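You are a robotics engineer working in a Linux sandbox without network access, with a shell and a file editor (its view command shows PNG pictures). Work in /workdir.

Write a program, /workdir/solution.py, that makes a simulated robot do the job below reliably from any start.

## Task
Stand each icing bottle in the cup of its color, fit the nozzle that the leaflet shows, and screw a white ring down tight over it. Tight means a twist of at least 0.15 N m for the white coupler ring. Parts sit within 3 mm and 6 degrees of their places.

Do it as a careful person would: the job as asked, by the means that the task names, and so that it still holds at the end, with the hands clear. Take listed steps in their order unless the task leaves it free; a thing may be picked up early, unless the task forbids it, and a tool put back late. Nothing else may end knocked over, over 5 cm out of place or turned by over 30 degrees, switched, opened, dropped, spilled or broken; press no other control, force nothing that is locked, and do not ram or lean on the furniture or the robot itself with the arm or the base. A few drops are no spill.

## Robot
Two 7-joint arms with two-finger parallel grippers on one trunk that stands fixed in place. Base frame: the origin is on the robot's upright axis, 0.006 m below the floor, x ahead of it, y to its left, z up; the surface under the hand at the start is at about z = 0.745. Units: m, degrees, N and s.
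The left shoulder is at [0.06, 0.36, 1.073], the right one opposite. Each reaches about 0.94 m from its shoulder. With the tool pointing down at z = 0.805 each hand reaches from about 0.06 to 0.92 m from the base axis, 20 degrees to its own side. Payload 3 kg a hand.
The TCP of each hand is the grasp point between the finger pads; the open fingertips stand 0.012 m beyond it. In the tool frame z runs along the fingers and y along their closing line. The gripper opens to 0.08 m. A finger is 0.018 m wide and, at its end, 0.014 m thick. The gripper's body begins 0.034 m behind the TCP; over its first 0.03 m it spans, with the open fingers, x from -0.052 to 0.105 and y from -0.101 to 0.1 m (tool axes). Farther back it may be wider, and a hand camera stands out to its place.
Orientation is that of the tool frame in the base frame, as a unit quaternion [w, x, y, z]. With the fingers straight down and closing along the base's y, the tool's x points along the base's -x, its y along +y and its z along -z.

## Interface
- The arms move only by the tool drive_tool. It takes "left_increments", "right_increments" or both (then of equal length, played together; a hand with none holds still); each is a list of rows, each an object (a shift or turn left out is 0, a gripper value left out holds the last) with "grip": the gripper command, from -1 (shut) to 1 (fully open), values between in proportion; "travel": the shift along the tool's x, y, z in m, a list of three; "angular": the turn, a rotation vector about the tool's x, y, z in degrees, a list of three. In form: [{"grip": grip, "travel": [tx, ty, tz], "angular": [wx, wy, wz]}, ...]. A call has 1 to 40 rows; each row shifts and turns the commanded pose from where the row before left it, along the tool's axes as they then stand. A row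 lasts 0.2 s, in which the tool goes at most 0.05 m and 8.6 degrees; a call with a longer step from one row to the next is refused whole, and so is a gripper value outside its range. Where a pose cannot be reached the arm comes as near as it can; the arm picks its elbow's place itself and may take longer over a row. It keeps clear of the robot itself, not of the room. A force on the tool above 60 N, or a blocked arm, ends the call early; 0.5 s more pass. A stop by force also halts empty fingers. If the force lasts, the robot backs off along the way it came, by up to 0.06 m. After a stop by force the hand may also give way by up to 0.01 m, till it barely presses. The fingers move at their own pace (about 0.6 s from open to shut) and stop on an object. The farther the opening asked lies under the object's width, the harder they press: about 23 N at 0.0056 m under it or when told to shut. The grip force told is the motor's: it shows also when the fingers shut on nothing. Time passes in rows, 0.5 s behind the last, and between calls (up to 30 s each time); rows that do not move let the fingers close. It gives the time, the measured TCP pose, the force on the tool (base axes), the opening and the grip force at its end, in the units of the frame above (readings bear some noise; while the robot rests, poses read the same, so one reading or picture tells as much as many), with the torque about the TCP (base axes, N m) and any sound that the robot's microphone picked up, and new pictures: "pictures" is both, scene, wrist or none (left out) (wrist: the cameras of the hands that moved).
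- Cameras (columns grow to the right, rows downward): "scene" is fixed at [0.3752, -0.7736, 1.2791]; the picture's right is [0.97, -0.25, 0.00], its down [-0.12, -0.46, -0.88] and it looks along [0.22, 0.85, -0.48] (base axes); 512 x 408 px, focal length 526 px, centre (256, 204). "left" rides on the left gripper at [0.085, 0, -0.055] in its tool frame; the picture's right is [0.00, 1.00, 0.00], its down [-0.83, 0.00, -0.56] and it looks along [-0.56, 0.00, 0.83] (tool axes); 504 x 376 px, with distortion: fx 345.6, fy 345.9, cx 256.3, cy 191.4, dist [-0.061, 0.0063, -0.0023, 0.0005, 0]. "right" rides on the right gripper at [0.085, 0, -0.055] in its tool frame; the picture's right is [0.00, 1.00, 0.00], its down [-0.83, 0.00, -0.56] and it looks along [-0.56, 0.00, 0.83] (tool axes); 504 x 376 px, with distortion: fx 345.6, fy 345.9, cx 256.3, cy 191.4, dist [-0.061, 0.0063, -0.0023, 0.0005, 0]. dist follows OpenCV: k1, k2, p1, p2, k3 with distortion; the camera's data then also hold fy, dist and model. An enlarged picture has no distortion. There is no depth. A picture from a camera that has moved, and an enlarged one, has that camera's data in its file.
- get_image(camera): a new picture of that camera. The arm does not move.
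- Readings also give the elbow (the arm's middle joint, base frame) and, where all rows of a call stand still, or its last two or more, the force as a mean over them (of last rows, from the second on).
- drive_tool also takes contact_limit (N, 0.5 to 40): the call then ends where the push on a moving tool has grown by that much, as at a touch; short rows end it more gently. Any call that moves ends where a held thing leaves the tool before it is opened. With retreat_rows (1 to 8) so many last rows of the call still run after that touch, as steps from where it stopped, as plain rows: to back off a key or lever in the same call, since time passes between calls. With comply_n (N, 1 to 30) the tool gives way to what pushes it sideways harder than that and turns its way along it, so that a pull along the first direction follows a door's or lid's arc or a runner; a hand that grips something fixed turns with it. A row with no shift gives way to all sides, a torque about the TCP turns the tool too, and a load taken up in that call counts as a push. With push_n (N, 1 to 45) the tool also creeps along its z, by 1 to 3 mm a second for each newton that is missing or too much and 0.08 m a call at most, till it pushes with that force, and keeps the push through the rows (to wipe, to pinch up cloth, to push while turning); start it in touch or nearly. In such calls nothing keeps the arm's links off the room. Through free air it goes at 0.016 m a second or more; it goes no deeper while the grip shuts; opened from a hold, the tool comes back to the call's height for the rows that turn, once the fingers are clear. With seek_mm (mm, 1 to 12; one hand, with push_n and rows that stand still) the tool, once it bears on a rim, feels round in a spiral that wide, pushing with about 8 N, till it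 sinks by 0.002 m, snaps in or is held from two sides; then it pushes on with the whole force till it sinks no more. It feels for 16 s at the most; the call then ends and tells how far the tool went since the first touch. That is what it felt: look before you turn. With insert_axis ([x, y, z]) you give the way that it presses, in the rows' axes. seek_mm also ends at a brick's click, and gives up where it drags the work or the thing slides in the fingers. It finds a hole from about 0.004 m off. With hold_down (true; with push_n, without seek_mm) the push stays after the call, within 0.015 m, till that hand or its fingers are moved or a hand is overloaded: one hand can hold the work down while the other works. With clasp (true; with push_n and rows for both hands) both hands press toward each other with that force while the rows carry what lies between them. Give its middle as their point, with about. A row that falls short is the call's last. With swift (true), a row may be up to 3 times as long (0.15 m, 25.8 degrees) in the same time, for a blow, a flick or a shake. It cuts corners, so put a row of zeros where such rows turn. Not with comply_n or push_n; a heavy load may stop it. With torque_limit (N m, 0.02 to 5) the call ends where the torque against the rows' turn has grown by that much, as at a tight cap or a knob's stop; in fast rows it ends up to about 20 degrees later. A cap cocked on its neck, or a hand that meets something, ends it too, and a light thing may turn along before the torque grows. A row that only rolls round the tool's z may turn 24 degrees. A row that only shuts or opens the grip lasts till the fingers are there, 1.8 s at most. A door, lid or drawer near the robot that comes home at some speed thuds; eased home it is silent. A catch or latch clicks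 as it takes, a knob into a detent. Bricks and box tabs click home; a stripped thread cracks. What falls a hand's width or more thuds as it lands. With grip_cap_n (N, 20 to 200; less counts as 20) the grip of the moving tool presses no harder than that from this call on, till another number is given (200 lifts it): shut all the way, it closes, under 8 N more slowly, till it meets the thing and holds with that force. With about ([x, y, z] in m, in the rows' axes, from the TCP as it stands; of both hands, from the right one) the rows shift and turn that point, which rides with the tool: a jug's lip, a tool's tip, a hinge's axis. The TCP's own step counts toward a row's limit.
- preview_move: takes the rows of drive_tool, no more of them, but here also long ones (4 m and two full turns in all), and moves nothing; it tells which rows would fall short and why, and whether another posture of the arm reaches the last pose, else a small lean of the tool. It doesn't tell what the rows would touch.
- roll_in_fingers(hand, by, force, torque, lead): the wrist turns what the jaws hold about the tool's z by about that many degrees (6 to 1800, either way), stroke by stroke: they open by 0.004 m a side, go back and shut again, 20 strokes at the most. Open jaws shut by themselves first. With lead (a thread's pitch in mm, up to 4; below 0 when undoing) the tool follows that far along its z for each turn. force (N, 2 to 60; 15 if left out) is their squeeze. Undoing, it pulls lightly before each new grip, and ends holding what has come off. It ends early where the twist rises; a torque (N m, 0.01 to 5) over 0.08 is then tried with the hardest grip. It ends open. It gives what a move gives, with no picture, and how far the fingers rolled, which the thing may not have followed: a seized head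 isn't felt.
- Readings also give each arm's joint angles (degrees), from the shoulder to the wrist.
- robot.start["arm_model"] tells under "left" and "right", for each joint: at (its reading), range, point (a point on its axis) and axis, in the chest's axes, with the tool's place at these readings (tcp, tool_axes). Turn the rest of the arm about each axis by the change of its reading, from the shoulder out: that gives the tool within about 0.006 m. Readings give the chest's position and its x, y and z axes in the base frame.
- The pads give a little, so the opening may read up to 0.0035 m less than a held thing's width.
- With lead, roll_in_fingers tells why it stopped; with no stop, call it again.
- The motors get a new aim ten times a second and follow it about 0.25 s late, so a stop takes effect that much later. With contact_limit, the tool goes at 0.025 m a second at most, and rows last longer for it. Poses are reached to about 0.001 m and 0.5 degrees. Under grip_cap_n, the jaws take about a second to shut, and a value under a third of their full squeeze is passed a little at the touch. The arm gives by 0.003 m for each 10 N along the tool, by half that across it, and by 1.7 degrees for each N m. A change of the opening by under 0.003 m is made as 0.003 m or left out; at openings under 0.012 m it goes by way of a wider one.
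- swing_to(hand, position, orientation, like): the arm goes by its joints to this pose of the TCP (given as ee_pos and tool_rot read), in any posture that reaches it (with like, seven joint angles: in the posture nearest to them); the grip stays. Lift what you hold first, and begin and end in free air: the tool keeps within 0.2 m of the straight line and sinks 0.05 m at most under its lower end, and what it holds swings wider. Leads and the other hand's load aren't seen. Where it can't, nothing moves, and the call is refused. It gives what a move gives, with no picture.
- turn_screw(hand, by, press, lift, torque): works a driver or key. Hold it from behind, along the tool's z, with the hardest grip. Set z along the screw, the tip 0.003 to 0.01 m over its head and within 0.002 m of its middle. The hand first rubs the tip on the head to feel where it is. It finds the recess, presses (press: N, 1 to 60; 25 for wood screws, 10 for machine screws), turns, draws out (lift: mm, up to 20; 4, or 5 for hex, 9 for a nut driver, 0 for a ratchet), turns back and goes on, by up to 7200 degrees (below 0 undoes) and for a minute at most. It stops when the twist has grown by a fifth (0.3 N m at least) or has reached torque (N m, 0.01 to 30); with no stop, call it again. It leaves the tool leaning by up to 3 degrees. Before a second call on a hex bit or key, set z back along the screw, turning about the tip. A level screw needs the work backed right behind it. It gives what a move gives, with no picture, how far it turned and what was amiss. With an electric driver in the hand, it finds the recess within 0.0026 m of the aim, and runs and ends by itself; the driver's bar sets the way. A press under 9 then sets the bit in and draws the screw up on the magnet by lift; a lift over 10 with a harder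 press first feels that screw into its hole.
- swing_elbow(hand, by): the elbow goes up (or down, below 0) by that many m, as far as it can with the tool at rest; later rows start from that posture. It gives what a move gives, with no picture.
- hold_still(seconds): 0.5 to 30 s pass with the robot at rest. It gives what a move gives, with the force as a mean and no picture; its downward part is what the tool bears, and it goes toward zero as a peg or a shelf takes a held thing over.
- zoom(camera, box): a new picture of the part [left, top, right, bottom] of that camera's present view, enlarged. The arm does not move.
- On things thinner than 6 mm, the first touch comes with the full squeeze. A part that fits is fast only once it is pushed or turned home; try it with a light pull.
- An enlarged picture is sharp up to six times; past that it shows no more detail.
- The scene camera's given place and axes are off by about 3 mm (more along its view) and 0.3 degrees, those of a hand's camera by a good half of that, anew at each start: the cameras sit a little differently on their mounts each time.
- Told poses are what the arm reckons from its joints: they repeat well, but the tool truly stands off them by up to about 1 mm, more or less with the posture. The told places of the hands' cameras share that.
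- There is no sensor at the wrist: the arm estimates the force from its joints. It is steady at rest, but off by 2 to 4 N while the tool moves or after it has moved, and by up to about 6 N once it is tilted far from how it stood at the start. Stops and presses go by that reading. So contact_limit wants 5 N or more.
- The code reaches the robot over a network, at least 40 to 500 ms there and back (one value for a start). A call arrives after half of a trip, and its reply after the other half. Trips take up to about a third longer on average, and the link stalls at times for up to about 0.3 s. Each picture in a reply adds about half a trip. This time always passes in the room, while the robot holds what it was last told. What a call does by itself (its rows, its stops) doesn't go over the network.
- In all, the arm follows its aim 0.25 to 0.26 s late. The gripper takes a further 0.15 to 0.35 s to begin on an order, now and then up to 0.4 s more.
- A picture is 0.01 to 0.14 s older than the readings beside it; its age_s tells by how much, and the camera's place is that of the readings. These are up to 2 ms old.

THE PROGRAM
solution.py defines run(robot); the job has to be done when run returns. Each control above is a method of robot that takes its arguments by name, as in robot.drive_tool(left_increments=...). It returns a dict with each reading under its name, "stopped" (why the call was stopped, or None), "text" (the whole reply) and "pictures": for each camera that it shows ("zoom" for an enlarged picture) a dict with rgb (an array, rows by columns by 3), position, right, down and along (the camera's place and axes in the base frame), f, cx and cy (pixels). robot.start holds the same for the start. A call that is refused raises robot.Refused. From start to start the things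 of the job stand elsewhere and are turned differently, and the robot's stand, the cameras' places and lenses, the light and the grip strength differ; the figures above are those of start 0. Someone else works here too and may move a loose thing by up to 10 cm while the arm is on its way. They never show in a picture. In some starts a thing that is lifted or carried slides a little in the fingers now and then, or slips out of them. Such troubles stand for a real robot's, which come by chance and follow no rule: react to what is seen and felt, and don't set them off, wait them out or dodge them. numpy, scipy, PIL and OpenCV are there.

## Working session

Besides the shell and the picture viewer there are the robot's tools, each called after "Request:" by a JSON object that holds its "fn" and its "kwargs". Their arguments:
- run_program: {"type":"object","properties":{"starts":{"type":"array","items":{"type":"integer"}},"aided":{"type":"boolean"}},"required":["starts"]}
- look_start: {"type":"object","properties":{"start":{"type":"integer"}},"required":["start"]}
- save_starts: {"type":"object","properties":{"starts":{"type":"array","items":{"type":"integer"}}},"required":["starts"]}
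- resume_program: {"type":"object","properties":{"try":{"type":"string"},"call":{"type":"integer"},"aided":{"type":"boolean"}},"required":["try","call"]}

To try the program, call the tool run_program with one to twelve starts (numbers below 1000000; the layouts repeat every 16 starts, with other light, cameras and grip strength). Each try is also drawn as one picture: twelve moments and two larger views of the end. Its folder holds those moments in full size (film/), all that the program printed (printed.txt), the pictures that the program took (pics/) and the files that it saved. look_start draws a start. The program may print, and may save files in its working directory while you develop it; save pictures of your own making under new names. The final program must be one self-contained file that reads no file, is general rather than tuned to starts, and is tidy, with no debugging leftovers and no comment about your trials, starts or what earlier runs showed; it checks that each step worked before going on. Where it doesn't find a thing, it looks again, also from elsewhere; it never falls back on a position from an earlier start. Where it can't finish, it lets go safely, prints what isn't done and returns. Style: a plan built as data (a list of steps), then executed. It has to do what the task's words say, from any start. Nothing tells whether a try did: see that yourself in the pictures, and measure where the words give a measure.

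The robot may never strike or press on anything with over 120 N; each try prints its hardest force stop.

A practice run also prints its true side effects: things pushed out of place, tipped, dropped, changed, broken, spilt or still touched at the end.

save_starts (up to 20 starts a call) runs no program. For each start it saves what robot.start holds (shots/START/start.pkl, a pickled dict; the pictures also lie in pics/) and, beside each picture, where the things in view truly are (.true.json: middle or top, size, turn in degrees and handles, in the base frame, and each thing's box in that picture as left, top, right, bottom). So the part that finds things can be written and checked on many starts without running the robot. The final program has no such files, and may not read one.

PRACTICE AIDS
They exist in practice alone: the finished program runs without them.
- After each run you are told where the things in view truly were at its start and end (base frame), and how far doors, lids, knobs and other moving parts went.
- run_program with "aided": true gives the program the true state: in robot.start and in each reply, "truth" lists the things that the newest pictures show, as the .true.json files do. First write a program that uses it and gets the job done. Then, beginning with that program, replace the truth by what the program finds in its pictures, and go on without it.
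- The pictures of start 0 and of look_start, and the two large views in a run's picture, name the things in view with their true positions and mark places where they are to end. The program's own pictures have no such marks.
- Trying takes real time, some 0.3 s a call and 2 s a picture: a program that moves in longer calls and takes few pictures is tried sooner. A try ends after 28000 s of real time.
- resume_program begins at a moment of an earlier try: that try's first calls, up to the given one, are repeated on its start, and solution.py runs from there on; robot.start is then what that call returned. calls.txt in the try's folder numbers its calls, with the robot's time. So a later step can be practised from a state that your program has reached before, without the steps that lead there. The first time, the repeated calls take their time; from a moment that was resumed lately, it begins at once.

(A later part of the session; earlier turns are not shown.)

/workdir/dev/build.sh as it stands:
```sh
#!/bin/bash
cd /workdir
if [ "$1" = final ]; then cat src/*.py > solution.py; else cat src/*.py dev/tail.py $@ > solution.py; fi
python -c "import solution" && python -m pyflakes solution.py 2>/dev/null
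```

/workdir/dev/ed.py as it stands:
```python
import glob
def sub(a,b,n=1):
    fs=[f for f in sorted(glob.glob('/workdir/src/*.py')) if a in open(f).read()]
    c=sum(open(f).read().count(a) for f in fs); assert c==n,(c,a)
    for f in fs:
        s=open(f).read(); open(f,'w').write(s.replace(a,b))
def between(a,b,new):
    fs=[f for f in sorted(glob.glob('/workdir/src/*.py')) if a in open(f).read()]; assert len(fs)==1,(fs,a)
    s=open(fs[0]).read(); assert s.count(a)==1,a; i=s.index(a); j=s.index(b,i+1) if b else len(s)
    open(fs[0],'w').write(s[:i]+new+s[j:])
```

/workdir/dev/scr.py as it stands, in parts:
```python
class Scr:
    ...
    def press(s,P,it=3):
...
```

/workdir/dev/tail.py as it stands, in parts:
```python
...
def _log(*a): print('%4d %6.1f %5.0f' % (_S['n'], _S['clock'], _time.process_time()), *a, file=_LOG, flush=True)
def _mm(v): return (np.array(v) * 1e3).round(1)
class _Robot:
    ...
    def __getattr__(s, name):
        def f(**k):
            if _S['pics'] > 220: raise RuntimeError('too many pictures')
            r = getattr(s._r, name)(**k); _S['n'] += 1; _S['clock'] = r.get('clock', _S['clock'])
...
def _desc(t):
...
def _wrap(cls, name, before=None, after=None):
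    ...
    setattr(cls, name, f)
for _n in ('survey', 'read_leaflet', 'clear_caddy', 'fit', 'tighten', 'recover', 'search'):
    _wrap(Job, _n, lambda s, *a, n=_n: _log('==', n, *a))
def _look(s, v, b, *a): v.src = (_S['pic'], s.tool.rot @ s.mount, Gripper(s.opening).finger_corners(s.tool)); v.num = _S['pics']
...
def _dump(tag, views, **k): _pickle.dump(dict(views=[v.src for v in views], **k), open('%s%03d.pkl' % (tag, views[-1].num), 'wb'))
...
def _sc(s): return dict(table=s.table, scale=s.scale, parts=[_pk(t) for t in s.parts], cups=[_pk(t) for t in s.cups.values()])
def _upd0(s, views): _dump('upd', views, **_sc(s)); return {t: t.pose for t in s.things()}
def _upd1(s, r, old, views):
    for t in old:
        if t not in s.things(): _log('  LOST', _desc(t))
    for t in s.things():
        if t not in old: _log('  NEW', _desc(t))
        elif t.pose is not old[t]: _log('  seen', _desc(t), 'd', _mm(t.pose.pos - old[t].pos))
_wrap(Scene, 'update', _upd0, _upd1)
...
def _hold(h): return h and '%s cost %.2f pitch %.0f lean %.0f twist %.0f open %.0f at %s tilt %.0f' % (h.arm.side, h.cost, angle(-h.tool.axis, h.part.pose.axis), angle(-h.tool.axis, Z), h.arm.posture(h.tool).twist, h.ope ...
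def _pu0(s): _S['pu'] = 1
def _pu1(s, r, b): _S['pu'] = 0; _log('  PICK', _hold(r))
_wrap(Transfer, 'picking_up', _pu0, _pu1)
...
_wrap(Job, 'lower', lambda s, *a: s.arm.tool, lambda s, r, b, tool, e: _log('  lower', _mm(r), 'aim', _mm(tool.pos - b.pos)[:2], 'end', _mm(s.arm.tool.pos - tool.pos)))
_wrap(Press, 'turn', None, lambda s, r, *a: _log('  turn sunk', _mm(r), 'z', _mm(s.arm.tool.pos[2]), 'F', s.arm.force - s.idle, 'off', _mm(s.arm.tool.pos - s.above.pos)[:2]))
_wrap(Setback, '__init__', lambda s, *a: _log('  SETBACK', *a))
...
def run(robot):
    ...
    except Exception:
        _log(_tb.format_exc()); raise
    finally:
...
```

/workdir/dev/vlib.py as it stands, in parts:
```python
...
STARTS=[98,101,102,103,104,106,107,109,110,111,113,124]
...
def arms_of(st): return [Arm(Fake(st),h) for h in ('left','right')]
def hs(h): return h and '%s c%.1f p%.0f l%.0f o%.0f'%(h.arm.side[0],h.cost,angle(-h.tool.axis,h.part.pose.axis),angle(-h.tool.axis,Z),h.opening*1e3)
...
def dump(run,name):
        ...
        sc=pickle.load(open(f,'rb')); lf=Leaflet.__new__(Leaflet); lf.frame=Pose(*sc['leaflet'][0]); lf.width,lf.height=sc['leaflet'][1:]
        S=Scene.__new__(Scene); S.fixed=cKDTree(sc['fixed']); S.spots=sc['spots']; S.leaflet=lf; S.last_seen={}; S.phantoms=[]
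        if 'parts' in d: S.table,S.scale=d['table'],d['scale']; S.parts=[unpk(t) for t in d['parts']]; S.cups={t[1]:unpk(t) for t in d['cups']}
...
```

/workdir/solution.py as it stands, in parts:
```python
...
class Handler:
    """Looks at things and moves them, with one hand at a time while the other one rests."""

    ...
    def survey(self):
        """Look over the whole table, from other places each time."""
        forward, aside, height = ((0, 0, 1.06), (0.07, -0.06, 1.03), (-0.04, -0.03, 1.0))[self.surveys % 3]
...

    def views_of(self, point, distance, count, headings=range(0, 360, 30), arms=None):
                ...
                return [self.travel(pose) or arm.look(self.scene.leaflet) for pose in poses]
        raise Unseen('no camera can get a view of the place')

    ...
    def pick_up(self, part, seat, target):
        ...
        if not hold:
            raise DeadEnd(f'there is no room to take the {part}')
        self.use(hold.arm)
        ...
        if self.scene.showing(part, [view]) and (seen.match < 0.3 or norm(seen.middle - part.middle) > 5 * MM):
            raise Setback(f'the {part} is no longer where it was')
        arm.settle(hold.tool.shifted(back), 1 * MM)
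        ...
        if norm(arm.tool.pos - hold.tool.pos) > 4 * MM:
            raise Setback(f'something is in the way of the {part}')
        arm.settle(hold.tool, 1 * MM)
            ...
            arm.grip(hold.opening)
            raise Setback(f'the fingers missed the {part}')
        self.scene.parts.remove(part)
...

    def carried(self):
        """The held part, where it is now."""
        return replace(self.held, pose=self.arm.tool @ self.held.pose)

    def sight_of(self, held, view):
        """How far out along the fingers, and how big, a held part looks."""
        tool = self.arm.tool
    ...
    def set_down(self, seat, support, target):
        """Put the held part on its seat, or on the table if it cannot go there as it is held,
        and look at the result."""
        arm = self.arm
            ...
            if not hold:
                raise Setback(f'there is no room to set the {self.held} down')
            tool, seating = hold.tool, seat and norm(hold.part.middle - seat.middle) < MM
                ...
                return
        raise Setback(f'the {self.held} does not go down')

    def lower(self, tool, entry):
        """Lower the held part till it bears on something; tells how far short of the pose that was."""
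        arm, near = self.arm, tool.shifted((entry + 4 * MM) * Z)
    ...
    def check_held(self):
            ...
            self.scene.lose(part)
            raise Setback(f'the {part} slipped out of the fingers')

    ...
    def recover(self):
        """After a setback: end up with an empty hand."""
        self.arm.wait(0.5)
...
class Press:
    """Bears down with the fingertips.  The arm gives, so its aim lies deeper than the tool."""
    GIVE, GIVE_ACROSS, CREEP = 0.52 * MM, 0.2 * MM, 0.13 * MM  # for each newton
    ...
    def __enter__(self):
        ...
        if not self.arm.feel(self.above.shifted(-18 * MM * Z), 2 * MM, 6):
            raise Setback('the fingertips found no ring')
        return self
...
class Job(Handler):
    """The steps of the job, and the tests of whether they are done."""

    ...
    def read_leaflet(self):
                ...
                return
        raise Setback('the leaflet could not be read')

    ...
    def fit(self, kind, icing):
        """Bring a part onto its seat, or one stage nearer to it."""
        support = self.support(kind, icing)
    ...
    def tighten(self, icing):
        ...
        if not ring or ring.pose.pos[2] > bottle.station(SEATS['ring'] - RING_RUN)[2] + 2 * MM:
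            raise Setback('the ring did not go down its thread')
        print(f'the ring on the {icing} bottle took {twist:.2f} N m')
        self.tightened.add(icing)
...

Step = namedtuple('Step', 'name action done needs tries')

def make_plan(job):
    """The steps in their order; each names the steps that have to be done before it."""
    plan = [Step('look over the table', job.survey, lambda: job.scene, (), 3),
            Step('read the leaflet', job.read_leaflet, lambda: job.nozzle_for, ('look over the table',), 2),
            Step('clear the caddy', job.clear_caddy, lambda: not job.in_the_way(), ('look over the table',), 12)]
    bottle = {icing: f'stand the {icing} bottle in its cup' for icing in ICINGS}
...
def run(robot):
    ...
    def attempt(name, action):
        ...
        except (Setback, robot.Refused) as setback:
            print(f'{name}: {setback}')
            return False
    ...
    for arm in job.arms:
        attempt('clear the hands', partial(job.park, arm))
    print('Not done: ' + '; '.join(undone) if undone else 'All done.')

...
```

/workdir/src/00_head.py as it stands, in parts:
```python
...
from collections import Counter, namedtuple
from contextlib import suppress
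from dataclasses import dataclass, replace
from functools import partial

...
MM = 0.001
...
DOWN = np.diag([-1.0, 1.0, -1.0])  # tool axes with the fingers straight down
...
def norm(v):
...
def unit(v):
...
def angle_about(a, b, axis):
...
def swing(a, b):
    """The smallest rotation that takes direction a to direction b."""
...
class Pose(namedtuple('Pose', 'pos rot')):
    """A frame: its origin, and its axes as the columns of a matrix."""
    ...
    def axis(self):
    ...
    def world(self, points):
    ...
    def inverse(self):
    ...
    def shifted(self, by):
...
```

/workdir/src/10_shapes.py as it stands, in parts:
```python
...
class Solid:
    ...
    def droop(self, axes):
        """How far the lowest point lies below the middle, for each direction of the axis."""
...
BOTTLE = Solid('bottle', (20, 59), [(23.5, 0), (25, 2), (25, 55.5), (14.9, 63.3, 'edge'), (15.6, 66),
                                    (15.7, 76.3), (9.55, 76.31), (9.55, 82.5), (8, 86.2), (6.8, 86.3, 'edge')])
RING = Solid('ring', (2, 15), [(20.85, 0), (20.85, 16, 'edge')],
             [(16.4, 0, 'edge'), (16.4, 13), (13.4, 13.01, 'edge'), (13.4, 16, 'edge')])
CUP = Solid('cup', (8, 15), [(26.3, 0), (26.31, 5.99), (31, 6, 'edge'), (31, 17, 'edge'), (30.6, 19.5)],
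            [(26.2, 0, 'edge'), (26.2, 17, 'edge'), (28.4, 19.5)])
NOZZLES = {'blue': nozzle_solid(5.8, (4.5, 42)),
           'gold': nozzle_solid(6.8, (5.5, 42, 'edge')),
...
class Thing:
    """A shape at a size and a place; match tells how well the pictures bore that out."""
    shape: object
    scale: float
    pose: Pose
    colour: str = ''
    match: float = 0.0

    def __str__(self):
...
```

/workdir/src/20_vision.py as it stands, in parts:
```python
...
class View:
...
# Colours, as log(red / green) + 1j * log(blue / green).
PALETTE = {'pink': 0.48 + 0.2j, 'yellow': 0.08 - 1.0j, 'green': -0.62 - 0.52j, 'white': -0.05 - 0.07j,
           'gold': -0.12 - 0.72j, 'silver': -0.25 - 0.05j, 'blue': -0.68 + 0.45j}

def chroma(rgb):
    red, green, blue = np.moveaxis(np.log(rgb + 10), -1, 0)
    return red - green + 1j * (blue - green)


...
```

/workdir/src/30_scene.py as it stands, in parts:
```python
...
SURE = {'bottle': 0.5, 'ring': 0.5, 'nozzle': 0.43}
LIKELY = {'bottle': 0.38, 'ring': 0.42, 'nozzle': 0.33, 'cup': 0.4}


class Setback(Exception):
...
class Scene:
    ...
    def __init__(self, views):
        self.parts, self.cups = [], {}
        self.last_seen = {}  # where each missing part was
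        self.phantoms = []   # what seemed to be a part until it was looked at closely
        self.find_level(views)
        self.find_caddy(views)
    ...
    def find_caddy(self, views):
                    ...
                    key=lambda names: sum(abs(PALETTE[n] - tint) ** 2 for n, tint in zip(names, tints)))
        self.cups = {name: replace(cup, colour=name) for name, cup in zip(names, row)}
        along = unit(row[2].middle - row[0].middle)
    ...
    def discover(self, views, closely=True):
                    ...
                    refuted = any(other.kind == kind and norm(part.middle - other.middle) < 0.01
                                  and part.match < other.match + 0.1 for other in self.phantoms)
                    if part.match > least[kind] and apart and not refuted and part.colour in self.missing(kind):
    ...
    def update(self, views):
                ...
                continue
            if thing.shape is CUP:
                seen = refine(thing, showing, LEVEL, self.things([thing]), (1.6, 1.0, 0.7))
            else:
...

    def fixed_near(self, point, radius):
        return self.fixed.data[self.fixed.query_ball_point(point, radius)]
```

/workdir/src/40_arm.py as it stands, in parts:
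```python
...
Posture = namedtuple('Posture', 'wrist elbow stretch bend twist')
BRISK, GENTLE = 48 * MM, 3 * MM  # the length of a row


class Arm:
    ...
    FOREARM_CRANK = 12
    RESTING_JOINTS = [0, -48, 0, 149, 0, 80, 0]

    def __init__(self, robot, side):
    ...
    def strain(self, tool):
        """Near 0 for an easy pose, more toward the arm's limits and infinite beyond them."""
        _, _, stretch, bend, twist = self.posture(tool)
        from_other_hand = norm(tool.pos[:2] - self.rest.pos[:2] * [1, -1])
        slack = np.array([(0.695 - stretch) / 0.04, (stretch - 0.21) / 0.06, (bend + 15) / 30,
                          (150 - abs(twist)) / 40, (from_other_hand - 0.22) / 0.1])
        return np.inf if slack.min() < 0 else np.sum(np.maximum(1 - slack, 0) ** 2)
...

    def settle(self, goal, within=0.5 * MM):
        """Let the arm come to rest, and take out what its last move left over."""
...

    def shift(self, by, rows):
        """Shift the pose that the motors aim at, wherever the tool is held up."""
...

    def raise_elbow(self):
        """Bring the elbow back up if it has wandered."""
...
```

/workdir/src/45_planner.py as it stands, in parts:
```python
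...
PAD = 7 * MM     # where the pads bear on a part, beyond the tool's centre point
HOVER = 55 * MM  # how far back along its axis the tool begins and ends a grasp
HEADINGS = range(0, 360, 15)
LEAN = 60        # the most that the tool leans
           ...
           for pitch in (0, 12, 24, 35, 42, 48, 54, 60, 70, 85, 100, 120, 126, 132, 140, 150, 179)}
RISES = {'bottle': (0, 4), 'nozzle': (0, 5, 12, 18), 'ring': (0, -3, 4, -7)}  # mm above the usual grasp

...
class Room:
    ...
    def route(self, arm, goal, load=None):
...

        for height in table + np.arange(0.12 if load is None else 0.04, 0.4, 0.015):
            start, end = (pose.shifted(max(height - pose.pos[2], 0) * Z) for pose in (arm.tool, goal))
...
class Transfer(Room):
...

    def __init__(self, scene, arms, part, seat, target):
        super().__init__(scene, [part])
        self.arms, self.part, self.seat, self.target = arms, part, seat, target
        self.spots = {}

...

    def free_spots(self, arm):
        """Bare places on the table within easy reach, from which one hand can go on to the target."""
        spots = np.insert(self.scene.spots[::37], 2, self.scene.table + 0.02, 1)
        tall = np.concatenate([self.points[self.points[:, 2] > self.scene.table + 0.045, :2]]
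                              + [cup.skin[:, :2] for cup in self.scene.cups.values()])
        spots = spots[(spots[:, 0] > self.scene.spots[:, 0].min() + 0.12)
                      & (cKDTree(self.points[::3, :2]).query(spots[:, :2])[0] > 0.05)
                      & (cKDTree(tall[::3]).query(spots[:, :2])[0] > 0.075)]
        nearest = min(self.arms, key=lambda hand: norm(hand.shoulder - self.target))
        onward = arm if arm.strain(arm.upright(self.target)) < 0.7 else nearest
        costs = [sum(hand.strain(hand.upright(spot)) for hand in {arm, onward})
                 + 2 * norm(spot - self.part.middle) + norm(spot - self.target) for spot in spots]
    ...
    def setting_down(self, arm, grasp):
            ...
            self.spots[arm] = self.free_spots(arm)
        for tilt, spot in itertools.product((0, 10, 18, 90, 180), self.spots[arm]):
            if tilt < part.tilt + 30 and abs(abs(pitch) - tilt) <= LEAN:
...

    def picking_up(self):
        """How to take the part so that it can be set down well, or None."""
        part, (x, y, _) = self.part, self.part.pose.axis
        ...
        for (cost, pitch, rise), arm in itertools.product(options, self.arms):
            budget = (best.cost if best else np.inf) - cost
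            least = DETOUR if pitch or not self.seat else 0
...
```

View /workdir/dev/v.png

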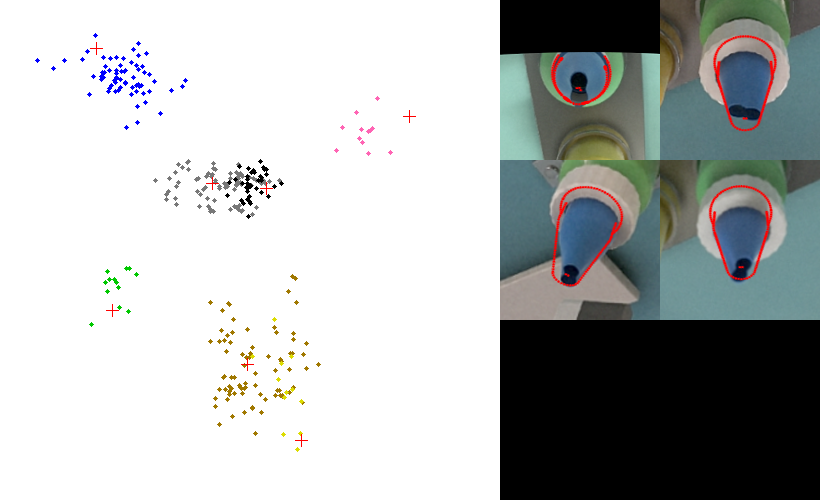

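```bash
cd /workdir; cp -r src /tmp/src_022; cd dev; python - <<'E'
from ed import *
between("PALETTE = {","\n\n\ndef chroma","""PALETTE = {'pink': 0.37 + 0.15j, 'yellow': 0.04 - 0.85j, 'green': -0.58 - 0.45j, 'white': -0.08 - 0.06j,
           'gold': -0.12 - 0.74j, 'silver': -0.22 - 0.05j, 'blue': -0.57 + 0.34j}""")
sub('''    """A shape at a size and a place; match tells how well the pictures bore that out."""
    shape: object
    scale: float
    pose: Pose
    colour: str = ''
    match: float = 0.0
''','''    """A shape at a size and a place."""
    shape: object
    scale: float
    pose: Pose
    colour: str = ''
    match: float = 0.0    # how well the pictures bore that out
    seated: bool = False  # it has been put in its place, and so stands upright
    fast: bool = False    # it cannot leave its place
''')
sub("replace(cup, colour=name)","replace(cup, colour=name, seated=True, fast=True)")
sub('''        self.last_seen = {}  # where each missing part was
        self.phantoms = []   # what seemed to be a part until it was looked at closely
''','''        self.lost = []  # parts that turned out not to be where they seemed
''')
sub('''                                  and part.match < other.match + 0.1 for other in self.phantoms)''','''                                  and part.match < min(other.match + 0.1, CERTAIN) for other in self.lost)''')
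sub("LIKELY = {'bottle': 0.38, 'ring': 0.42, 'nozzle': 0.33, 'cup': 0.4}\n","LIKELY = {'bottle': 0.38, 'ring': 0.42, 'nozzle': 0.33, 'cup': 0.4}\nCERTAIN = 0.58\n")
between("            if thing.shape is CUP:\n                seen = refine","    def fixed_near",'''            if thing.seated:
                freedom = LEVEL if thing.shape is CUP else UPRIGHT
                seen = refine(thing, showing, freedom, self.things([thing]))
            else:
                seen = self.confirm(thing, showing, self.things([thing]))
            if seen.match > LIKELY[thing.kind] and seen.colour == thing.colour:
                thing.pose, thing.match = seen.pose, seen.match
            elif not thing.fast:
                self.parts.remove(thing)
                self.lost.append(thing)
        self.discover(views)

''')
# arm
sub("    RESTING_JOINTS = [0, -48, 0, 149, 0, 80, 0]\n","    RESTING_JOINTS = [0, -48, 0, 149, 0, 80, 0]  # the elbow straight behind the shoulder\n")
sub('''        _, _, stretch, bend, twist = self.posture(tool)''','''        _, elbow, stretch, bend, twist = self.posture(tool)''')
sub('''                          (150 - abs(twist)) / 40, (from_other_hand - 0.22) / 0.1])''','''                          (150 - abs(twist)) / 40, (from_other_hand - 0.22) / 0.1,
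                          (elbow[0] - self.shoulder[0] + 0.05) / 0.1])''')
sub('''    def shift(self, by, rows):''','''    def wriggle(self):
        """Feel round under a light push till what is held sinks onto its seat."""
        self.drive([{'travel': [0, 0, 0]}] * 3, push_n=8, seek_mm=4)

    def shift(self, by, rows):''')
sub('''    def raise_elbow(self):''','''    def fold(self):
        """Draw back to the resting pose by the joints, so that the elbow cannot swing out."""
        self.note(self.robot.swing_to(hand=self.side, position=self.rest.pos.tolist(),
                                      orientation=[0, 0, 1, 0], like=self.RESTING_JOINTS))

    def raise_elbow(self):''')
sub("def settle(self, goal, within=0.5 * MM):","def settle(self, goal, within=0.7 * MM):")
# planner
sub('''        for height in table + np.arange(0.12 if load is None else 0.04, 0.4, 0.015):''','''        lowest = table + 0.12 if load is None else max(table + 0.04, arm.tool.pos[2])
        for height in lowest + np.arange(0, 0.3, 0.015):''')
between("    def free_spots(self, arm):","        nearest = min(self.arms",'''    def free_spots(self, arm):
        """Bare places in front of the caddy, from which one hand can go on to the target."""
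        scene = self.scene
        spots = np.insert(scene.spots[::23], 2, scene.table + 0.02, 1)
        tall = self.points[:, 2] > scene.table + (0.01 if self.part.kind == 'bottle' else 0.05)
        spots = spots[(spots[:, 0] > scene.spots[:, 0].min() + 0.12)
                      & (spots[:, 0] < min(cup.middle[0] for cup in scene.cups.values()) - 0.02)
                      & (cKDTree([cup.middle for cup in scene.cups.values()]).query(spots)[0] > 0.11)
                      & (cKDTree(self.points[::3, :2]).query(spots[:, :2])[0] > 0.05)
                      & (cKDTree(self.points[tall][::3, :2]).query(spots[:, :2])[0] > 0.075)]
''')
sub("itertools.product((0, 10, 18, 90, 180), self.spots[arm])","itertools.product((0, 10, RIGHTING[part.kind], 90, 180), self.spots[arm])")
sub("RISES = {","RIGHTING = {'bottle': 18, 'nozzle': 27, 'ring': 35}  # let go at this tilt, a part falls on its foot\nRISES = {")
E
cat > /workdir/src/50_job.py <<'E'
# ------------------------------------------------------------------------ handling

ENTRY = {'bottle': 20 * MM, 'nozzle': 10 * MM, 'ring': 45 * MM}  # how deep each part goes onto its seat
IN_FINGERS = (0, 1, 10, 0, 0, 0, 5)  # what one camera can tell of a held part, in the tool's axes


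class Handler:
    """Looks at things and moves them, with one hand at a time while the other one rests."""

    def __init__(self, robot):
        self.arms = [Arm(robot, side) for side in ('left', 'right')]
        self.arm = self.arms[0]  # the one at work
        self.held = None         # the part in its fingers, posed in the tool's frame
        self.first_sight = None  # and how it looked when it was taken
        self.scene = None
        self.surveys = 0

    def use(self, arm):
        for other in self.arms:
            if other is not arm:
                self.park(other)
        self.arm = arm

    def park(self, arm):
        if norm(arm.tool.pos - arm.rest.pos) > 0.02:
            self.arm = arm
            self.travel(arm.rest.shifted([0.15, -0.03 * arm.sign, -0.03]))
            arm.fold()

    def travel(self, goal):
        """Go to a pose by a clear route; a held part comes down slowly at the end."""
        arm = self.arm
        arm.raise_elbow()
        load = self.held.skin[::8] if self.held else None
        route = Room(self.scene).route(arm, goal, load) if self.scene else [goal]
        for pose in route:
            if self.held and pose.pos[2] < arm.tool.pos[2] - 5 * MM:
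                arm.feel(pose, 5 * MM, 10)
            else:
                arm.move(pose)

    # Looking

    def survey(self):
        """Look over the whole table, from other places each time."""
        forward, aside, height = ((0, 0, 1.06), (0.07, -0.06, 1.03), (-0.03, -0.03, 1.0))[self.surveys % 3]
        self.surveys += 1
        views = []
        for arm, ys in zip(self.arms, ((0.32, 0.18, 0.02), (-0.5, -0.32, -0.14))):
            self.use(arm)
            for x, y, lean in [(0.46, y, 22) for y in ys] + [(0.62, y, 12) for y in ys[::-1]]:
                rot = turn(X, 8 if y > 0.3 else 0) @ turn(Y, lean) @ DOWN
                self.travel(Pose(np.array([x + forward, y + aside, height]), rot))
                if arm.opening < 0.07:
                    arm.grip(0.08)
                views.append(self.look())
        self.scene = self.scene or Scene(views)
        self.scene.discover(views, closely=False)

    def look(self):
        return self.arm.look(self.scene and self.scene.leaflet)

    def views_of(self, point, distance, count, headings=range(0, 360, 30), favourite=None):
        """Views of a point from several sides, all by the favourite arm if it can, else by the nearer one."""
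        room, views = Room(self.scene), []
        for arm in sorted(self.arms, key=lambda arm: (arm is not favourite, self.remoteness(arm, point))):
            poses = room.viewpoints(arm, point, distance, count, headings)
            if len(poses) >= min(count, 2):
                self.use(arm)
                for pose in poses:
                    self.travel(pose)
                    views.append(self.look())
                return views
        raise Unseen('no camera can get a view of the place')

    def remoteness(self, arm, point):
        return norm(arm.shoulder - point) - 0.1 * (arm is self.arm)

    def inspect(self, point, favourite=None):
        self.scene.update(self.views_of(point, 0.18, 2, favourite=favourite))

    def verify(self, parts):
        """Look closely at those parts of which there is some doubt."""
        for part in parts:
            if part in self.scene.parts and (part.match < CERTAIN or part.tilt > 10):
                with suppress(Unseen):
                    self.inspect(part.middle)

    def search(self, wanted):
        """Look for missing parts, till wanted() lists none: around where one was last,
        all over the table, and where it may hide."""
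        scene = self.scene
        foot = scene.leaflet.frame.world(np.outer([-0.45, 0, 0.45], scene.leaflet.width * X))
        nooks = [scene.board, *(cup.middle for cup in scene.cups.values()), *foot]
        traces = [part.middle for part in scene.lost if part.colour in wanted()][-2:]
        for place in [*traces, None, *nooks, None]:
            if not wanted():
                return
            known = list(scene.parts)
            with suppress(Unseen):
                if place is None:
                    self.survey()
                else:
                    scene.update(self.views_of(np.append(place[:2], scene.table + 0.02), 0.3, 3))
            self.verify([part for part in scene.parts if part not in known])
        if wanted():
            scene.lost.clear()
            raise DeadEnd(f'no {" or ".join(wanted())} part is to be seen')

    # Taking and setting down

    def pick_up(self, part, hold):
        self.use(hold.arm)
        arm, hover = hold.arm, hold.tool.shifted(-HOVER * hold.tool.axis)
        self.travel(hover)
        arm.grip(hold.opening)
        view = self.look()
        seen = refine(part, [view], LEVEL, self.scene.things([part]))
        if self.scene.showing(part, [view]) and (seen.match < 0.3 or norm(seen.middle - part.middle) > 5 * MM):
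            raise Setback(f'the {part} is no longer where it was')
        arm.settle(hover, 1.2 * MM)
        arm.feel(hold.tool, 5 * MM, 9)
        if norm(arm.tool.pos - hold.tool.pos) > 4 * MM:
            arm.back_off()
            raise Setback(f'something is in the way of the {part}')
        arm.settle(hold.tool, 1 * MM)
        arm.grip(0)
        if not -5 * MM < arm.opening - width_at(part, hold.tool) < 6 * MM:
            arm.grip(hold.opening)
            arm.back_off()
            raise Setback(f'the fingers missed the {part}')
        self.scene.parts.remove(part)
        in_hand = arm.tool.inverse() @ hold.part.pose
        self.held = replace(part, seated=False,
                            pose=Pose(in_hand.pos * (X + Z), hold.tool.rot.T @ hold.part.pose.rot))
        self.first_sight = self.sight_of(self.held, self.look())

    def carried(self):
        """The held part, where it is now."""
        return replace(self.held, pose=self.arm.tool @ self.held.pose)

    def sight_of(self, held, view):
        """How far out along the fingers, and how big, a held part looks."""
        tool = self.arm.tool
        seen = refine(replace(held, pose=tool @ held.pose), [view], IN_FINGERS, axes=tool.rot)
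        return replace(seen, pose=tool.inverse() @ seen.pose)

    def has_slid(self, view):
        before, now = self.first_sight, self.sight_of(self.first_sight, view)
        return (abs(now.scale / before.scale - 1) > 0.04 or norm(now.middle - before.middle) > 2 * MM
                or now.match < 0.6 * before.match)

    def set_down(self, seat=None, support=None):
        """Put the held part on its seat, or on the table if it cannot go there as it is held,
        and look at the result."""
        arm, target = self.arm, (seat or self.carried()).middle
        for _ in range(4):
            transfer = Transfer(self.scene, self.arms, self.carried(), seat, target)
            hold = transfer.setting_down(arm, self.held.pose.inverse())
            if not hold:
                raise Setback(f'there is no room to set the {self.held} down')
            if seat and norm(hold.part.middle - seat.middle) < MM:
                seat, down = None, self.seat_on(support, hold.tool)
            else:
                self.travel(hold.tool.shifted(1.1 * AMPLE * Z))
                down = self.lower(hold.tool, 0) < 15 * MM
            if down:
                self.let_go(hold.opening)
                self.inspect(hold.part.middle, arm)
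                return
        raise Setback(f'the {self.held} does not go down')

    def seat_on(self, support, tool):
        """Bring the held part down on its support; tells whether it went home."""
        entry = ENTRY[self.held.kind] * self.held.scale
        self.travel(tool.shifted((entry + 1.1 * AMPLE) * Z))
        view = self.look()
        seen = refine(support, [view], LEVEL, self.scene.things([support]) + [self.carried()])
        steady = seen.match > 0.25 and norm(seen.middle - support.middle) < 5 * MM
        if self.has_slid(view) or not (steady or support.fast):
            return False
        tool = tool.shifted(steady * (seen.middle - support.middle) / 2)
        if self.lower(tool, min(entry, 20 * MM)) > 4 * MM:
            self.arm.wriggle()
            self.check_held()
        return self.arm.tool.pos[2] - tool.pos[2] < 5 * MM

    def lower(self, tool, entry):
        """Lower the held part till it bears on something; tells how far short of the pose that was."""
        arm, near = self.arm, tool.shifted((entry + 4 * MM) * Z)
        arm.move(tool.shifted((arm.tool.pos - tool.pos) * Z))
        if not arm.feel(near, 5 * MM, 8):
            arm.settle(near)
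            arm.feel(tool.shifted(-8 * MM * Z))
        self.check_held()
        return arm.tool.pos[2] - tool.pos[2]

    def check_held(self):
        if self.held and self.arm.opening < 8 * MM:
            part, self.held = self.carried(), None
            self.scene.lost.append(part)
            raise Setback(f'the {part} slipped out of the fingers')

    def let_go(self, opening):
        self.scene.parts.append(self.carried())
        self.held = None
        self.arm.grip(opening)
        self.arm.back_off()

    def recover(self):
        """After a setback: end up with an empty hand."""
        self.arm.wait(0.8)
        self.check_held()
        if self.held:
            try:
                self.set_down()
            finally:
                self.check_held()
                if self.held:
                    self.arm.feel(self.arm.tool.shifted((self.scene.table - self.arm.tool.pos[2]) * Z), 5 * MM)
                    self.let_go(self.arm.opening + 15 * MM)


# ------------------------------------------------------------------------ screwing

THREAD = 3 * MM  # nominal pitch
STROKE = 290     # how far the wrist turns at a time
TIGHT = 0.15     # N m


class Press:
    """Bears down with the fingertips.  The arm gives, so its aim lies deeper than the tool."""
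    GIVE, GIVE_ACROSS, CREEP = 0.52 * MM, 0.2 * MM, 0.13 * MM  # for each newton

    def __init__(self, arm, spot):
        self.arm, self.offset = arm, np.zeros(3)
        arm.settle(arm.upright(spot, -STROKE / 2))
        self.spot, self.idle = spot, arm.force

    def __enter__(self):
        if not self.arm.feel(self.arm.tool.shifted(-18 * MM * Z), 2 * MM, 6):
            raise Setback('the fingertips found no ring')
        return self

    def bear(self, newtons):
        """Push straight down with this force."""
        arm = self.arm
        for _ in range(9):
            force = arm.force - self.idle
            more = np.clip(newtons - force[2], -14, 14)
            if abs(more) < 2.5 and norm(force[:2]) < 5:
                return
            across = (self.CREEP * more * unit((arm.shoulder - arm.tool.pos) * (X + Y))
                      + self.GIVE_ACROSS * force + 0.3 * (self.spot - arm.tool.pos))
            by = across * (X + Y) - self.GIVE * more * Z
            self.offset += by
            self.check(arm.shift(by, 2))

    def turn(self, newtons, degrees, step):
        """Turn under a push; tells the height of the fingertips and the torque at the end."""
        self.bear(newtons)
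        self.check(self.arm.roll(degrees, step))
        return self.arm.tool.pos[2] - FINGERTIP, self.arm.torque[2]

    def check(self, stopped):
        if stopped:
            self.offset = np.zeros(3)
            raise Setback(stopped)

    def __exit__(self, *failure):
        self.arm.shift(-self.offset, 3)
        self.arm.shift(5 * MM * Z, 1)


def over(ring):
    """Where the tool stands just before its fingertips touch a ring's top."""
    return ring.station(RING.height) + (FINGERTIP + 5 * MM) * Z


def run_down(arm, ring):
    """Spin a ring down its thread, stroke by stroke, till it sinks no more."""
    before = np.inf
    for _ in range(7):
        with Press(arm, over(ring)) as press:
            top, _ = press.turn(15, STROKE, 15)
        ring.pose = ring.pose.shifted((top - ring.station(RING.height)[2]) * Z)
        arm.roll(-STROKE, 24)
        if before - top < 0.55 * THREAD * ring.scale * STROKE / 360:
            return
        before = top


def wrench(arm, ring):
    """Turn a ring hard, under a push that keeps the bottle from spinning in its cup.
    Tells the twist, as the mean of several readings against those of the free hand."""
    with Press(arm, over(ring)) as press:
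        torques = [press.turn(newtons, 24, 6.1)[1] for newtons in (30, 38, 45, 45, 45, 45, 45)]
    idle = []
    for _ in range(4):
        arm.roll(24, 6.1)
        idle.append(arm.torque[2])
    return np.mean(torques[-4:]) - np.mean(idle)


# ------------------------------------------------------------------------- the job

KINDS = ('cup', 'bottle', 'nozzle', 'ring')  # a finished stack, from the bottom up
SEATS = {'bottle': 0, 'nozzle': 77 * MM, 'ring': 75 * MM}  # nominal heights over the cup's floor, as first put on
RING_RUN = 8 * MM                                          # how far a ring screws down from there
PLAY = {'bottle': 4.5 * MM, 'nozzle': 3.5 * MM, 'ring': 2.5 * MM}


class Job(Handler):
    """The steps of the job, and the tests of whether they are done."""

    def __init__(self, robot):
        super().__init__(robot)
        self.nozzle_for = {}
        self.fitted = {icing: [] for icing in ICINGS}
        self.tight = set()
        self.stock_taken = False
        self.walled_in = []

    def read_leaflet(self):
        leaflet = self.scene.leaflet
        facing = angle_about(-Y, leaflet.frame.rot[:, 0], Z)
        for distance, askew in ((0.26, 0), (0.34, 20), (0.3, -20)):
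            with suppress(Unseen):
                self.nozzle_for = leaflet.read(*self.views_of(leaflet.last_picture, distance, 1, [facing + askew]))
                return
        raise Setback('the leaflet could not be read')

    def take_stock(self):
        """Make sure of all the parts, and note those that the bottles in their cups would wall in."""
        scene = self.scene
        self.inspect(np.mean([cup.middle for cup in scene.cups.values()], 0))
        self.verify(list(scene.parts))
        with suppress(DeadEnd):
            self.search(lambda: [colour for kind in SHAPES for colour in scene.missing(kind)])
        finished = copy(scene)
        finished.parts = [Thing(shape, scene.scale, Pose(cup.station(SEATS[shape.name]), np.eye(3)))
                          for cup in scene.cups.values() for shape in (BOTTLE, NOZZLES['gold'], RING)]
        self.walled_in = [part for part in scene.parts if part.kind != 'bottle'
                          and not Transfer(finished, self.arms, part).picking_up(within=DETOUR + 2.5)]
        self.stock_taken = True

    def stack(self, icing):
        """The cup of this colour and the parts that are known to sit on it, from the bottom up."""
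        return [self.scene.cups[icing], *itertools.takewhile(self.scene.parts.count, self.fitted[icing])]

    def is_fitted(self, kind, icing):
        return self.scene and len(self.stack(icing)) > KINDS.index(kind)

    def is_tight(self, icing):
        return icing in self.tight

    def loose(self):
        return [part for part in self.scene.parts if not any(part in self.stack(icing) for icing in ICINGS)]

    def in_the_way(self):
        """Nozzles and rings that the bottles yet to come would stand on or wall in."""
        cups = [self.scene.cups[icing] for icing in ICINGS if self.scene and not self.is_fitted('bottle', icing)]
        return [part for cup in cups for part in self.loose() if part.kind != 'bottle'
                and (norm(part.middle - cup.middle) < 0.06 or part in self.walled_in)]

    def clear_caddy(self):
        """Move one such part to the free table."""
        for part in self.in_the_way():
            self.inspect(part.middle)
            if part not in self.in_the_way() or self.carry(part):
                return
        raise DeadEnd('there is no room to take what is in the way')

    def carry(self, part, seat=None, support=None):
        """Move a part toward its seat, or first a neighbour that blocks it; tells whether that could be done."""
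        hold = Transfer(self.scene, self.arms, part, seat).picking_up()
        if hold:
            self.pick_up(part, hold)
            self.set_down(seat, support)
            return True
        for other in sorted(self.loose(), key=lambda other: norm(other.middle - part.middle))[1:4]:
            without = copy(self.scene)
            without.parts = [kept for kept in self.scene.parts if kept is not other]
            if Transfer(without, self.arms, part).picking_up():
                self.inspect(other.middle)
                hold = other in self.scene.parts and Transfer(self.scene, self.arms, other).picking_up()
                if hold:
                    self.pick_up(other, hold)
                    self.set_down()
                    return True
        return False

    def fit(self, kind, icing):
        """Bring a part onto its seat, or one stage nearer to it."""
        colour = {'bottle': icing, 'nozzle': self.nozzle_for.get(icing), 'ring': 'white'}[kind]
        below = self.stack(icing)
        support = below[kind != 'bottle']

        def candidates():
            return sorted((part for part in self.loose() if part.colour == colour),
                          key=lambda part: norm((part.middle - support.middle)[:2]))

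        def on_seat():
            for part in candidates():
                off = part.pose.pos - support.station(SEATS[kind])
                if norm(off[:2]) < PLAY[kind] and -7 * MM < off[2] < 4 * MM and part.tilt < 6:
                    return part
            return None

        self.search(lambda: [] if candidates() else [colour])
        part = candidates()[0]
        self.inspect(part.middle)
        if part in candidates() and self.stack(icing) == below and not on_seat():
            seat = replace(part, pose=Pose(support.station(SEATS[kind]), np.eye(3)))
            if not self.carry(part, seat, support):
                raise DeadEnd(f'there is no room to take the {part}')
        part = on_seat()
        if part and self.stack(icing) == below:
            part.seated, part.pose = True, part.placed(part.middle, np.eye(3)).pose
            self.fitted[icing] = below[1:] + [part]

    def tighten(self, icing):
        """Screw the ring down with the fingertips on its top, which makes the stack one piece."""
        _, bottle, _, ring = stack = self.stack(icing)
        arm = min(self.arms, key=lambda arm: arm.strain(arm.upright(over(ring))) + self.remoteness(arm, ring.middle))
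        for part in stack:
            part.fast = True
        if arm is not self.arm:
            self.inspect(ring.middle, arm)
        self.use(arm)
        self.travel(arm.upright(over(ring) + HOVER * Z, -STROKE / 2))
        arm.grip(32.5 * MM * ring.scale)
        arm.settle(arm.upright(over(ring) + HOVER * Z, -STROKE / 2), 1.2 * MM)
        arm.feel(arm.upright(over(ring), -STROKE / 2), 5 * MM)
        try:
            run_down(arm, ring)
            twist = wrench(arm, ring)
        finally:
            arm.grip(0.05)
            arm.back_off()
        self.inspect(ring.middle, arm)
        print(f'the ring on the {icing} bottle took {twist:.2f} N m')
        if ring.pose.pos[2] > bottle.station(SEATS['ring'] - RING_RUN)[2] + 2.5 * MM:
            raise Setback('the ring did not go down its thread')
        if twist < 1.3 * TIGHT:
            raise Setback('the ring may not be tight yet')
        self.tight.add(icing)


Step = namedtuple('Step', 'name action done needs tries')


def make_plan(job):
    """The steps in their order; each names the steps that have to be done before it."""
    look, read = 'look over the table', 'read the leaflet'
    names = {'bottle': 'stand the {} bottle in its cup', 'nozzle': 'fit the nozzle on the {} bottle',
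             'ring': 'put a ring on the {} bottle', 'screw': 'screw the ring on the {} bottle tight'}

    def fitting(kind, icing, *needs):
        return Step(names[kind].format(icing), partial(job.fit, kind, icing),
                    partial(job.is_fitted, kind, icing), [need.format(icing) for need in needs], 8)

    plan = [Step(look, job.survey, lambda: job.scene, [], 2),
            Step(read, job.read_leaflet, lambda: job.nozzle_for, [look], 1),
            Step('find all the parts', job.take_stock, lambda: job.stock_taken, [look], 2),
            Step('clear the caddy', job.clear_caddy, lambda: not job.in_the_way(), [look], 10)]
    plan += [fitting('bottle', icing, look) for icing in ICINGS]
    plan += [fitting('nozzle', icing, names['bottle'], read) for icing in ICINGS]
    for icing in ICINGS:
        plan += [fitting('ring', icing, names['nozzle']),
                 Step(names['screw'].format(icing), partial(job.tighten, icing),
                      partial(job.is_tight, icing), [names['ring'].format(icing)], 2)]
    return plan


def run(robot):
    """Work at the first step that is open and can be taken, till there is none;
    then go through the plan again for the steps that were given up."""
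    job = Job(robot)
    plan = make_plan(job)

    def attempt(name, action):
        """Tells the setback, if there was one."""
        try:
            action()
        except (Setback, robot.Refused) as setback:
            print(f'{name}: {setback}')
            return setback
        return None

    def undone():
        return [step.name for step in plan if not step.done()]

    def next_step(tries):
        return next((step for step in plan if step.name in undone() and tries[step.name] < step.tries
                     and not set(step.needs) & set(undone())), None)

    for _ in range(3):
        tries = Counter()
        while step := next_step(tries):
            setback = attempt(step.name, step.action)
            tries[step.name] += step.tries if isinstance(setback, DeadEnd) else 1
            if setback:
                attempt('empty the hand', job.recover)
    for arm in job.arms:
        attempt('clear the hands', partial(job.park, arm))
    print('Not done: ' + '; '.join(undone()) if undone() else 'All done.')
E
python - <<'E'
from ed import *
sub("from contextlib import suppress\n","from contextlib import suppress\nfrom copy import copy\n")
sub('''    def wriggle(self):''','''    def back_off(self):
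        self.move(self.tool.shifted(-HOVER * self.tool.axis), 20 * MM)

    def wriggle(self):''')
sub("HOVER = 55 * MM  # how far back along its axis the tool begins and ends a grasp\n","")
sub("BRISK, GENTLE = 48 * MM, 3 * MM  # the length of a row\n","BRISK, GENTLE = 48 * MM, 3 * MM  # the length of a row\nHOVER = 55 * MM                  # how far back along its axis the tool begins and ends a grasp\n")
sub('''    def __init__(self, scene, arms, part, seat, target):
        super().__init__(scene, [part])
        self.arms, self.part, self.seat, self.target = arms, part, seat, target
''','''    def __init__(self, scene, arms, part, seat=None, target=None):
        super().__init__(scene, [part])
        self.arms, self.part, self.seat = arms, part, seat
        self.target = (seat or part).middle if target is None else target
''')
sub('''    def picking_up(self):
        """How to take the part so that it can be set down well, or None."""''','''    def picking_up(self, within=np.inf):
        """How to take the part so that it can be set down well, within this cost; or None."""''')
sub("budget = (best.cost if best else np.inf) - cost","budget = (best.cost if best else within) - cost")
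s=open('tail.py').read()
s=s.replace("if _S['pics'] > 220","if _S['pics'] > 260")
s=s.replace("""for _n in ('survey', 'read_leaflet', 'clear_caddy', 'fit', 'tighten', 'recover', 'search'):
    _wrap(Job, _n, lambda s, *a, n=_n: _log('==', n, *a))""","""for _n in ('survey', 'read_leaflet', 'take_stock', 'clear_caddy', 'fit', 'tighten', 'recover'):
    _wrap(Job, _n, lambda s, *a, n=_n: _log('==', n, *a))
_wrap(Job, 'search', lambda s, w: w() and _log('== search', w()))
_wrap(Job, 'take_stock', None, lambda s, *a: _log('  walled', [str(p) for p in s.walled_in]))
_wrap(Arm, 'wriggle', lambda s: s.tool, lambda s, r, b: _log('  WRIGGLE', _mm(s.tool.pos - b.pos)))
_wr = wrench
def wrench(*a):
    r = _wr(*a); _log('  TWIST %.2f' % r); return r
_print = print
def print(*a, **k):
    if 'file' in k: _print(*a, **k)
    else:
        _log('  SAY', *a)
        if a[0].startswith(('All', 'Not')): _print(a[0][:200])""")
s=s.replace("def _pu0(s): _S['pu'] = 1\ndef _pu1(s, r, b): _S['pu'] = 0; _log('  PICK', _hold(r))","def _pu0(s, **k): _S['pu'] = 1\ndef _pu1(s, r, b, **k): _S['pu'] = 0; k or _log('  PICK', s.part, _hold(r))")
s=s.replace("_log('  turn sunk', _mm(r), 'z', _mm(s.arm.tool.pos[2]), 'F', s.arm.force - s.idle, 'off', _mm(s.arm.tool.pos - s.above.pos)[:2])","_log('  turn z', _mm(r[0]), 'T', r[1], 'F', s.arm.force - s.idle, 'off', _mm(s.arm.tool.pos - s.spot)[:2])")
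s=s.replace("_log(_tb.format_exc()); raise","_log(_tb.format_exc()); _print('CRASH', _tb.format_exc()[-300:])")
s=s.replace("def _upd0(s, views): _dump(","def _upd0(s, views): _S['u'] = views[-1].num; _dump(").replace("_log('  LOST', _desc(t))","_log('  LOST', _S['u'], _desc(t))").replace("_log('  NEW', _desc(t))","_log('  NEW', _S['u'], _desc(t))").replace("_log('  seen', _desc(t),","_log('  seen', _S['u'], _desc(t),")
open('tail.py','w').write(s)
s=open('vlib.py').read().replace("S.last_seen={}; S.phantoms=[]","S.lost=[]"); open('vlib.py','w').write(s)
E
cat v9.py | head -30; cat v11.py | head -20; python --version
```

```text
from vlib import *
for s in [int(a) for a in sys.argv[1:]] or STARTS:
    V,L,T,st,m=load(s); TT=tthings(T); t0=time.time()
    S=Scene(V); t1=time.time(); S.discover(V); t2=time.time()
    z0=np.median([t.pose.pos[2] for t in TT]); b=[t for t in T if 'peg' in t['name']][0]; lf=[t for t in T+st['truth'] if 'leaflet' in t['name']]
    print(s,'%.1f %.1f s'%(t1-t0,t2-t1),'dz %.1f ds %.1f%%'%((S.table-z0)*1e3,100*(S.scale/TT[0].scale-1)),[(c[0],round(float(t.middle[1]),2)) for c,t in S.cups.items()],'board',((S.board.middle-b['centre'])*1e3).round(),'leaf %.3f'%S.leaflet.width,[(S.leaflet.frame.local(np.array(l['centre'])).round(3),l['size'][0]) for l in lf[:1]])
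    o=[]
    for p in S.parts:
        t=min([t for t in TT if str(t)==str(p)],key=lambda t:norm(t.middle-p.middle)); e=norm(t.middle-p.middle)*1e3
        o.append('%s %.2f'%(str(p)[0]+p.shape.name[0],p.match)+(' e%.0f'%e if e>2.5 else '')+(' t%.0f/%d'%(p.tilt,t.ttilt) if p.tilt>1 or t.ttilt>1 else ''))
    print('    ',', '.join(o),[S.missing(k) for k in SHAPES if S.missing(k)])
from vlib import *
for s in STARTS:
    V,L,T,st,m=load(s); S=Scene(V)
    try: print(s,S.leaflet.read(L[0]))
    except Setback as e: print(s,e)
Python 3.13.15
```

```bash
cd /workdir/dev; sed -i 's/S.board.middle/S.board/' v9.py; (python v11.py | awk '{$1="";print}' | sort | uniq -c) & cat > p2.py <<'E'
from vlib import *
for s in [int(a) for a in sys.argv[1:]] or STARTS:
    V,L,T,st,m=load(s); S=Scene(V); S.discover(V); A=arms_of(st); o=[]; t0=time.time()
    J=Job.__new__(Job); J.scene=S; J.arms=A; J.inspect=J.verify=J.search=lambda *a:None; J.take_stock(); o.append('walled %s %.0fs'%([str(p) for p in J.walled_in],time.time()-t0))
    todo=[(p,False) for p in S.parts if p in J.walled_in or p.kind!='bottle' and min(norm(p.middle-c.middle) for c in S.cups.values())<0.06]+[(p,True) for p in sorted(S.parts,key=lambda p:p.kind)]
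    for i,(p,final) in enumerate(todo):
        icing={'gold':'pink','silver':'yellow','blue':'green','white':ICINGS[i%3]}.get(p.colour,p.colour)
        seat=replace(p,pose=Pose(S.cups[icing].station(SEATS[p.kind]),np.eye(3))) if final else None; q=[]
        for k in range(4):
            t0=time.time(); Tr=Transfer(S,A,p,seat); h=Tr.picking_up()
            if not h: q.append('NONE'); break
            e=Tr.setting_down(h.arm,h.part.pose.inverse()@h.tool); done=seat and norm(e.part.middle-seat.middle)<MM
            if not(done and h.cost<1.5): q.append('%s>%s t%.0f %.0fs'%(hs(h),'seat' if done else e.part.middle[:2].round(2),e.part.tilt,time.time()-t0))
            if done: p.pose=seat.pose; break
            if e.part.tilt<45: p.pose=Pose(np.append(e.part.pose.pos[:2],S.table),np.eye(3))
            else:
                ax=unit(e.part.pose.axis*(X+Y)); ax=ax*np.cos(np.radians(12))-Z*np.sin(np.radians(12)); p.pose=p.placed(np.append(e.part.middle[:2],S.table+p.scale*p.shape.droop(ax)),swing(Z,ax)).pose
            if not final: break
        if q: o.append(str(p)[0]+p.kind[0]+' '+' ; '.join(q))
    print(s,[S.missing(k) for k in SHAPES if S.missing(k)],' | '.join(o))
E
python p2.py; wait
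```

```text
     12  {'pink': 'gold', 'yellow': 'silver', 'green': 'blue'}
98 [] walled [] 3s | wr r c3.5 p12 l12 o66>[ 0.44 -0.17] t0 1s
101 [] walled [] 5s
102 [] walled ['white ring'] 4s | wr l c5.4 p24 l24 o71>[0.54 0.05] t0 2s | gn r c3.0 p0 l0 o54>[ 0.6  -0.14] t0 0s | bn r c5.0 p24 l24 o54>[ 0.62 -0.16] t0 1s
103 [] walled ['white ring'] 4s | wr l c4.1 p12 l12 o71>[ 0.61 -0.05] t0 1s
104 [] walled ['blue nozzle'] 11s | bn l c4.5 p0 l0 o51>[0.42 0.11] t0 3s | gn r c4.4 p24 l24 o51>[ 0.44 -0.04] t0 1s
106 [] walled ['gold nozzle', 'silver nozzle'] 9s | gn r c8.7 p70 l27 o52>[ 0.54 -0.11] t27 3s | sn r c9.5 p35 l35 o47>[ 0.54 -0.02] t0 8s | wr r c4.3 p12 l12 o68>[ 0.54 -0.02] t0 1s
107 [] walled ['blue nozzle'] 2s | bn r c5.6 p24 l24 o52>[ 0.61 -0.19] t0 1s
109 [] walled [] 2s
110 [] walled [] 1s
111 [] walled ['white ring'] 2s | wr NONE | sn r c4.1 p24 l24 o54>[ 0.59 -0.1 ] t0 0s | gn r c3.9 p0 l0 o54>[ 0.52 -0.07] t0 0s | wr r c6.9 p60 l3 o71>[ 0.59 -0.1 ] t10 5s
113 [] walled ['silver nozzle'] 1s | sn NONE | bn r c3.8 p12 l12 o52>[ 0.55 -0.12] t0 0s | sn r c16.2 p120 l12 o50>[ 0.55 -0.12] t90 2s ; l c12.5 p100 l2 o52>[ 0.54 -0.1 ] t90 8s ; r c10.9 p85 l17 o52>[ 0.54 -0.1 ] t27 8s
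124 [] walled ['blue nozzle'] 1s | bn r c9.7 p85 l14 o52>[ 0.51 -0.32] t27 3s
```

```bash
cd /workdir/dev; python - <<'E'
from ed import *
between("    def setting_down(self","    def picking_up",'''    def setting_down(self, arm, grasp):
        """How to set the part down from this grasp, or None.  On the table it is to stand, or to
        lean so little that it falls on its foot, or at least to lie with its top toward the robot."""
        part, pitch = self.part, angle_about(-Z, grasp.axis, Y)
        headings = [turn(Z, heading) for heading in HEADINGS]
        if self.seat and abs(pitch) < 10:
            hold = self.best_hold(arm, [part.placed(self.seat.middle, rot) for rot in headings], grasp)
            if hold:
                return hold
        if arm not in self.spots:
            self.spots[arm] = self.free_spots(arm)
        for tilt, spot in itertools.product((0, 10, RIGHTING[part.kind], 90, 180), self.spots[arm]):
            if tilt < part.tilt + 30 and abs(abs(pitch) - tilt) <= LEAN:
                tipped = turn(Y, -np.copysign(tilt, pitch))
                middle = np.append(spot[:2], self.scene.table + part.scale * part.shape.droop(tipped[:, 2]))
                poses = [part.placed(middle, rot @ tipped) for rot in headings]
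                hold = self.best_hold(arm, [p for p in poses if tilt != 90 or p.pose.axis[0] < -0.6], grasp)
                if hold:
                    return hold._replace(cost=hold.cost + DETOUR + (tilt / 25) ** 2)
        return None

''')
E
python p2.py 113 106 124; cd ..; dev/build.sh; python -c "import solution" && rm -f log.txt
```

```text
113 [] walled ['silver nozzle'] 1s | sn NONE | bn r c3.8 p12 l12 o52>[ 0.55 -0.12] t0 0s | sn r c22.9 p120 l12 o50>[ 0.52 -0.07] t90 2s ; l c7.4 p60 l42 o52>[ 0.52 -0.07] t27 4s
106 [] walled ['gold nozzle', 'silver nozzle'] 8s | gn r c8.0 p70 l27 o52>[ 0.54 -0.11] t27 2s | sn r c9.5 p35 l35 o47>[ 0.54 -0.02] t0 7s | wr r c4.3 p12 l12 o68>[ 0.54 -0.02] t0 1s
124 [] walled ['blue nozzle'] 1s | bn r c9.0 p85 l14 o52>[ 0.51 -0.32] t27 3s
```

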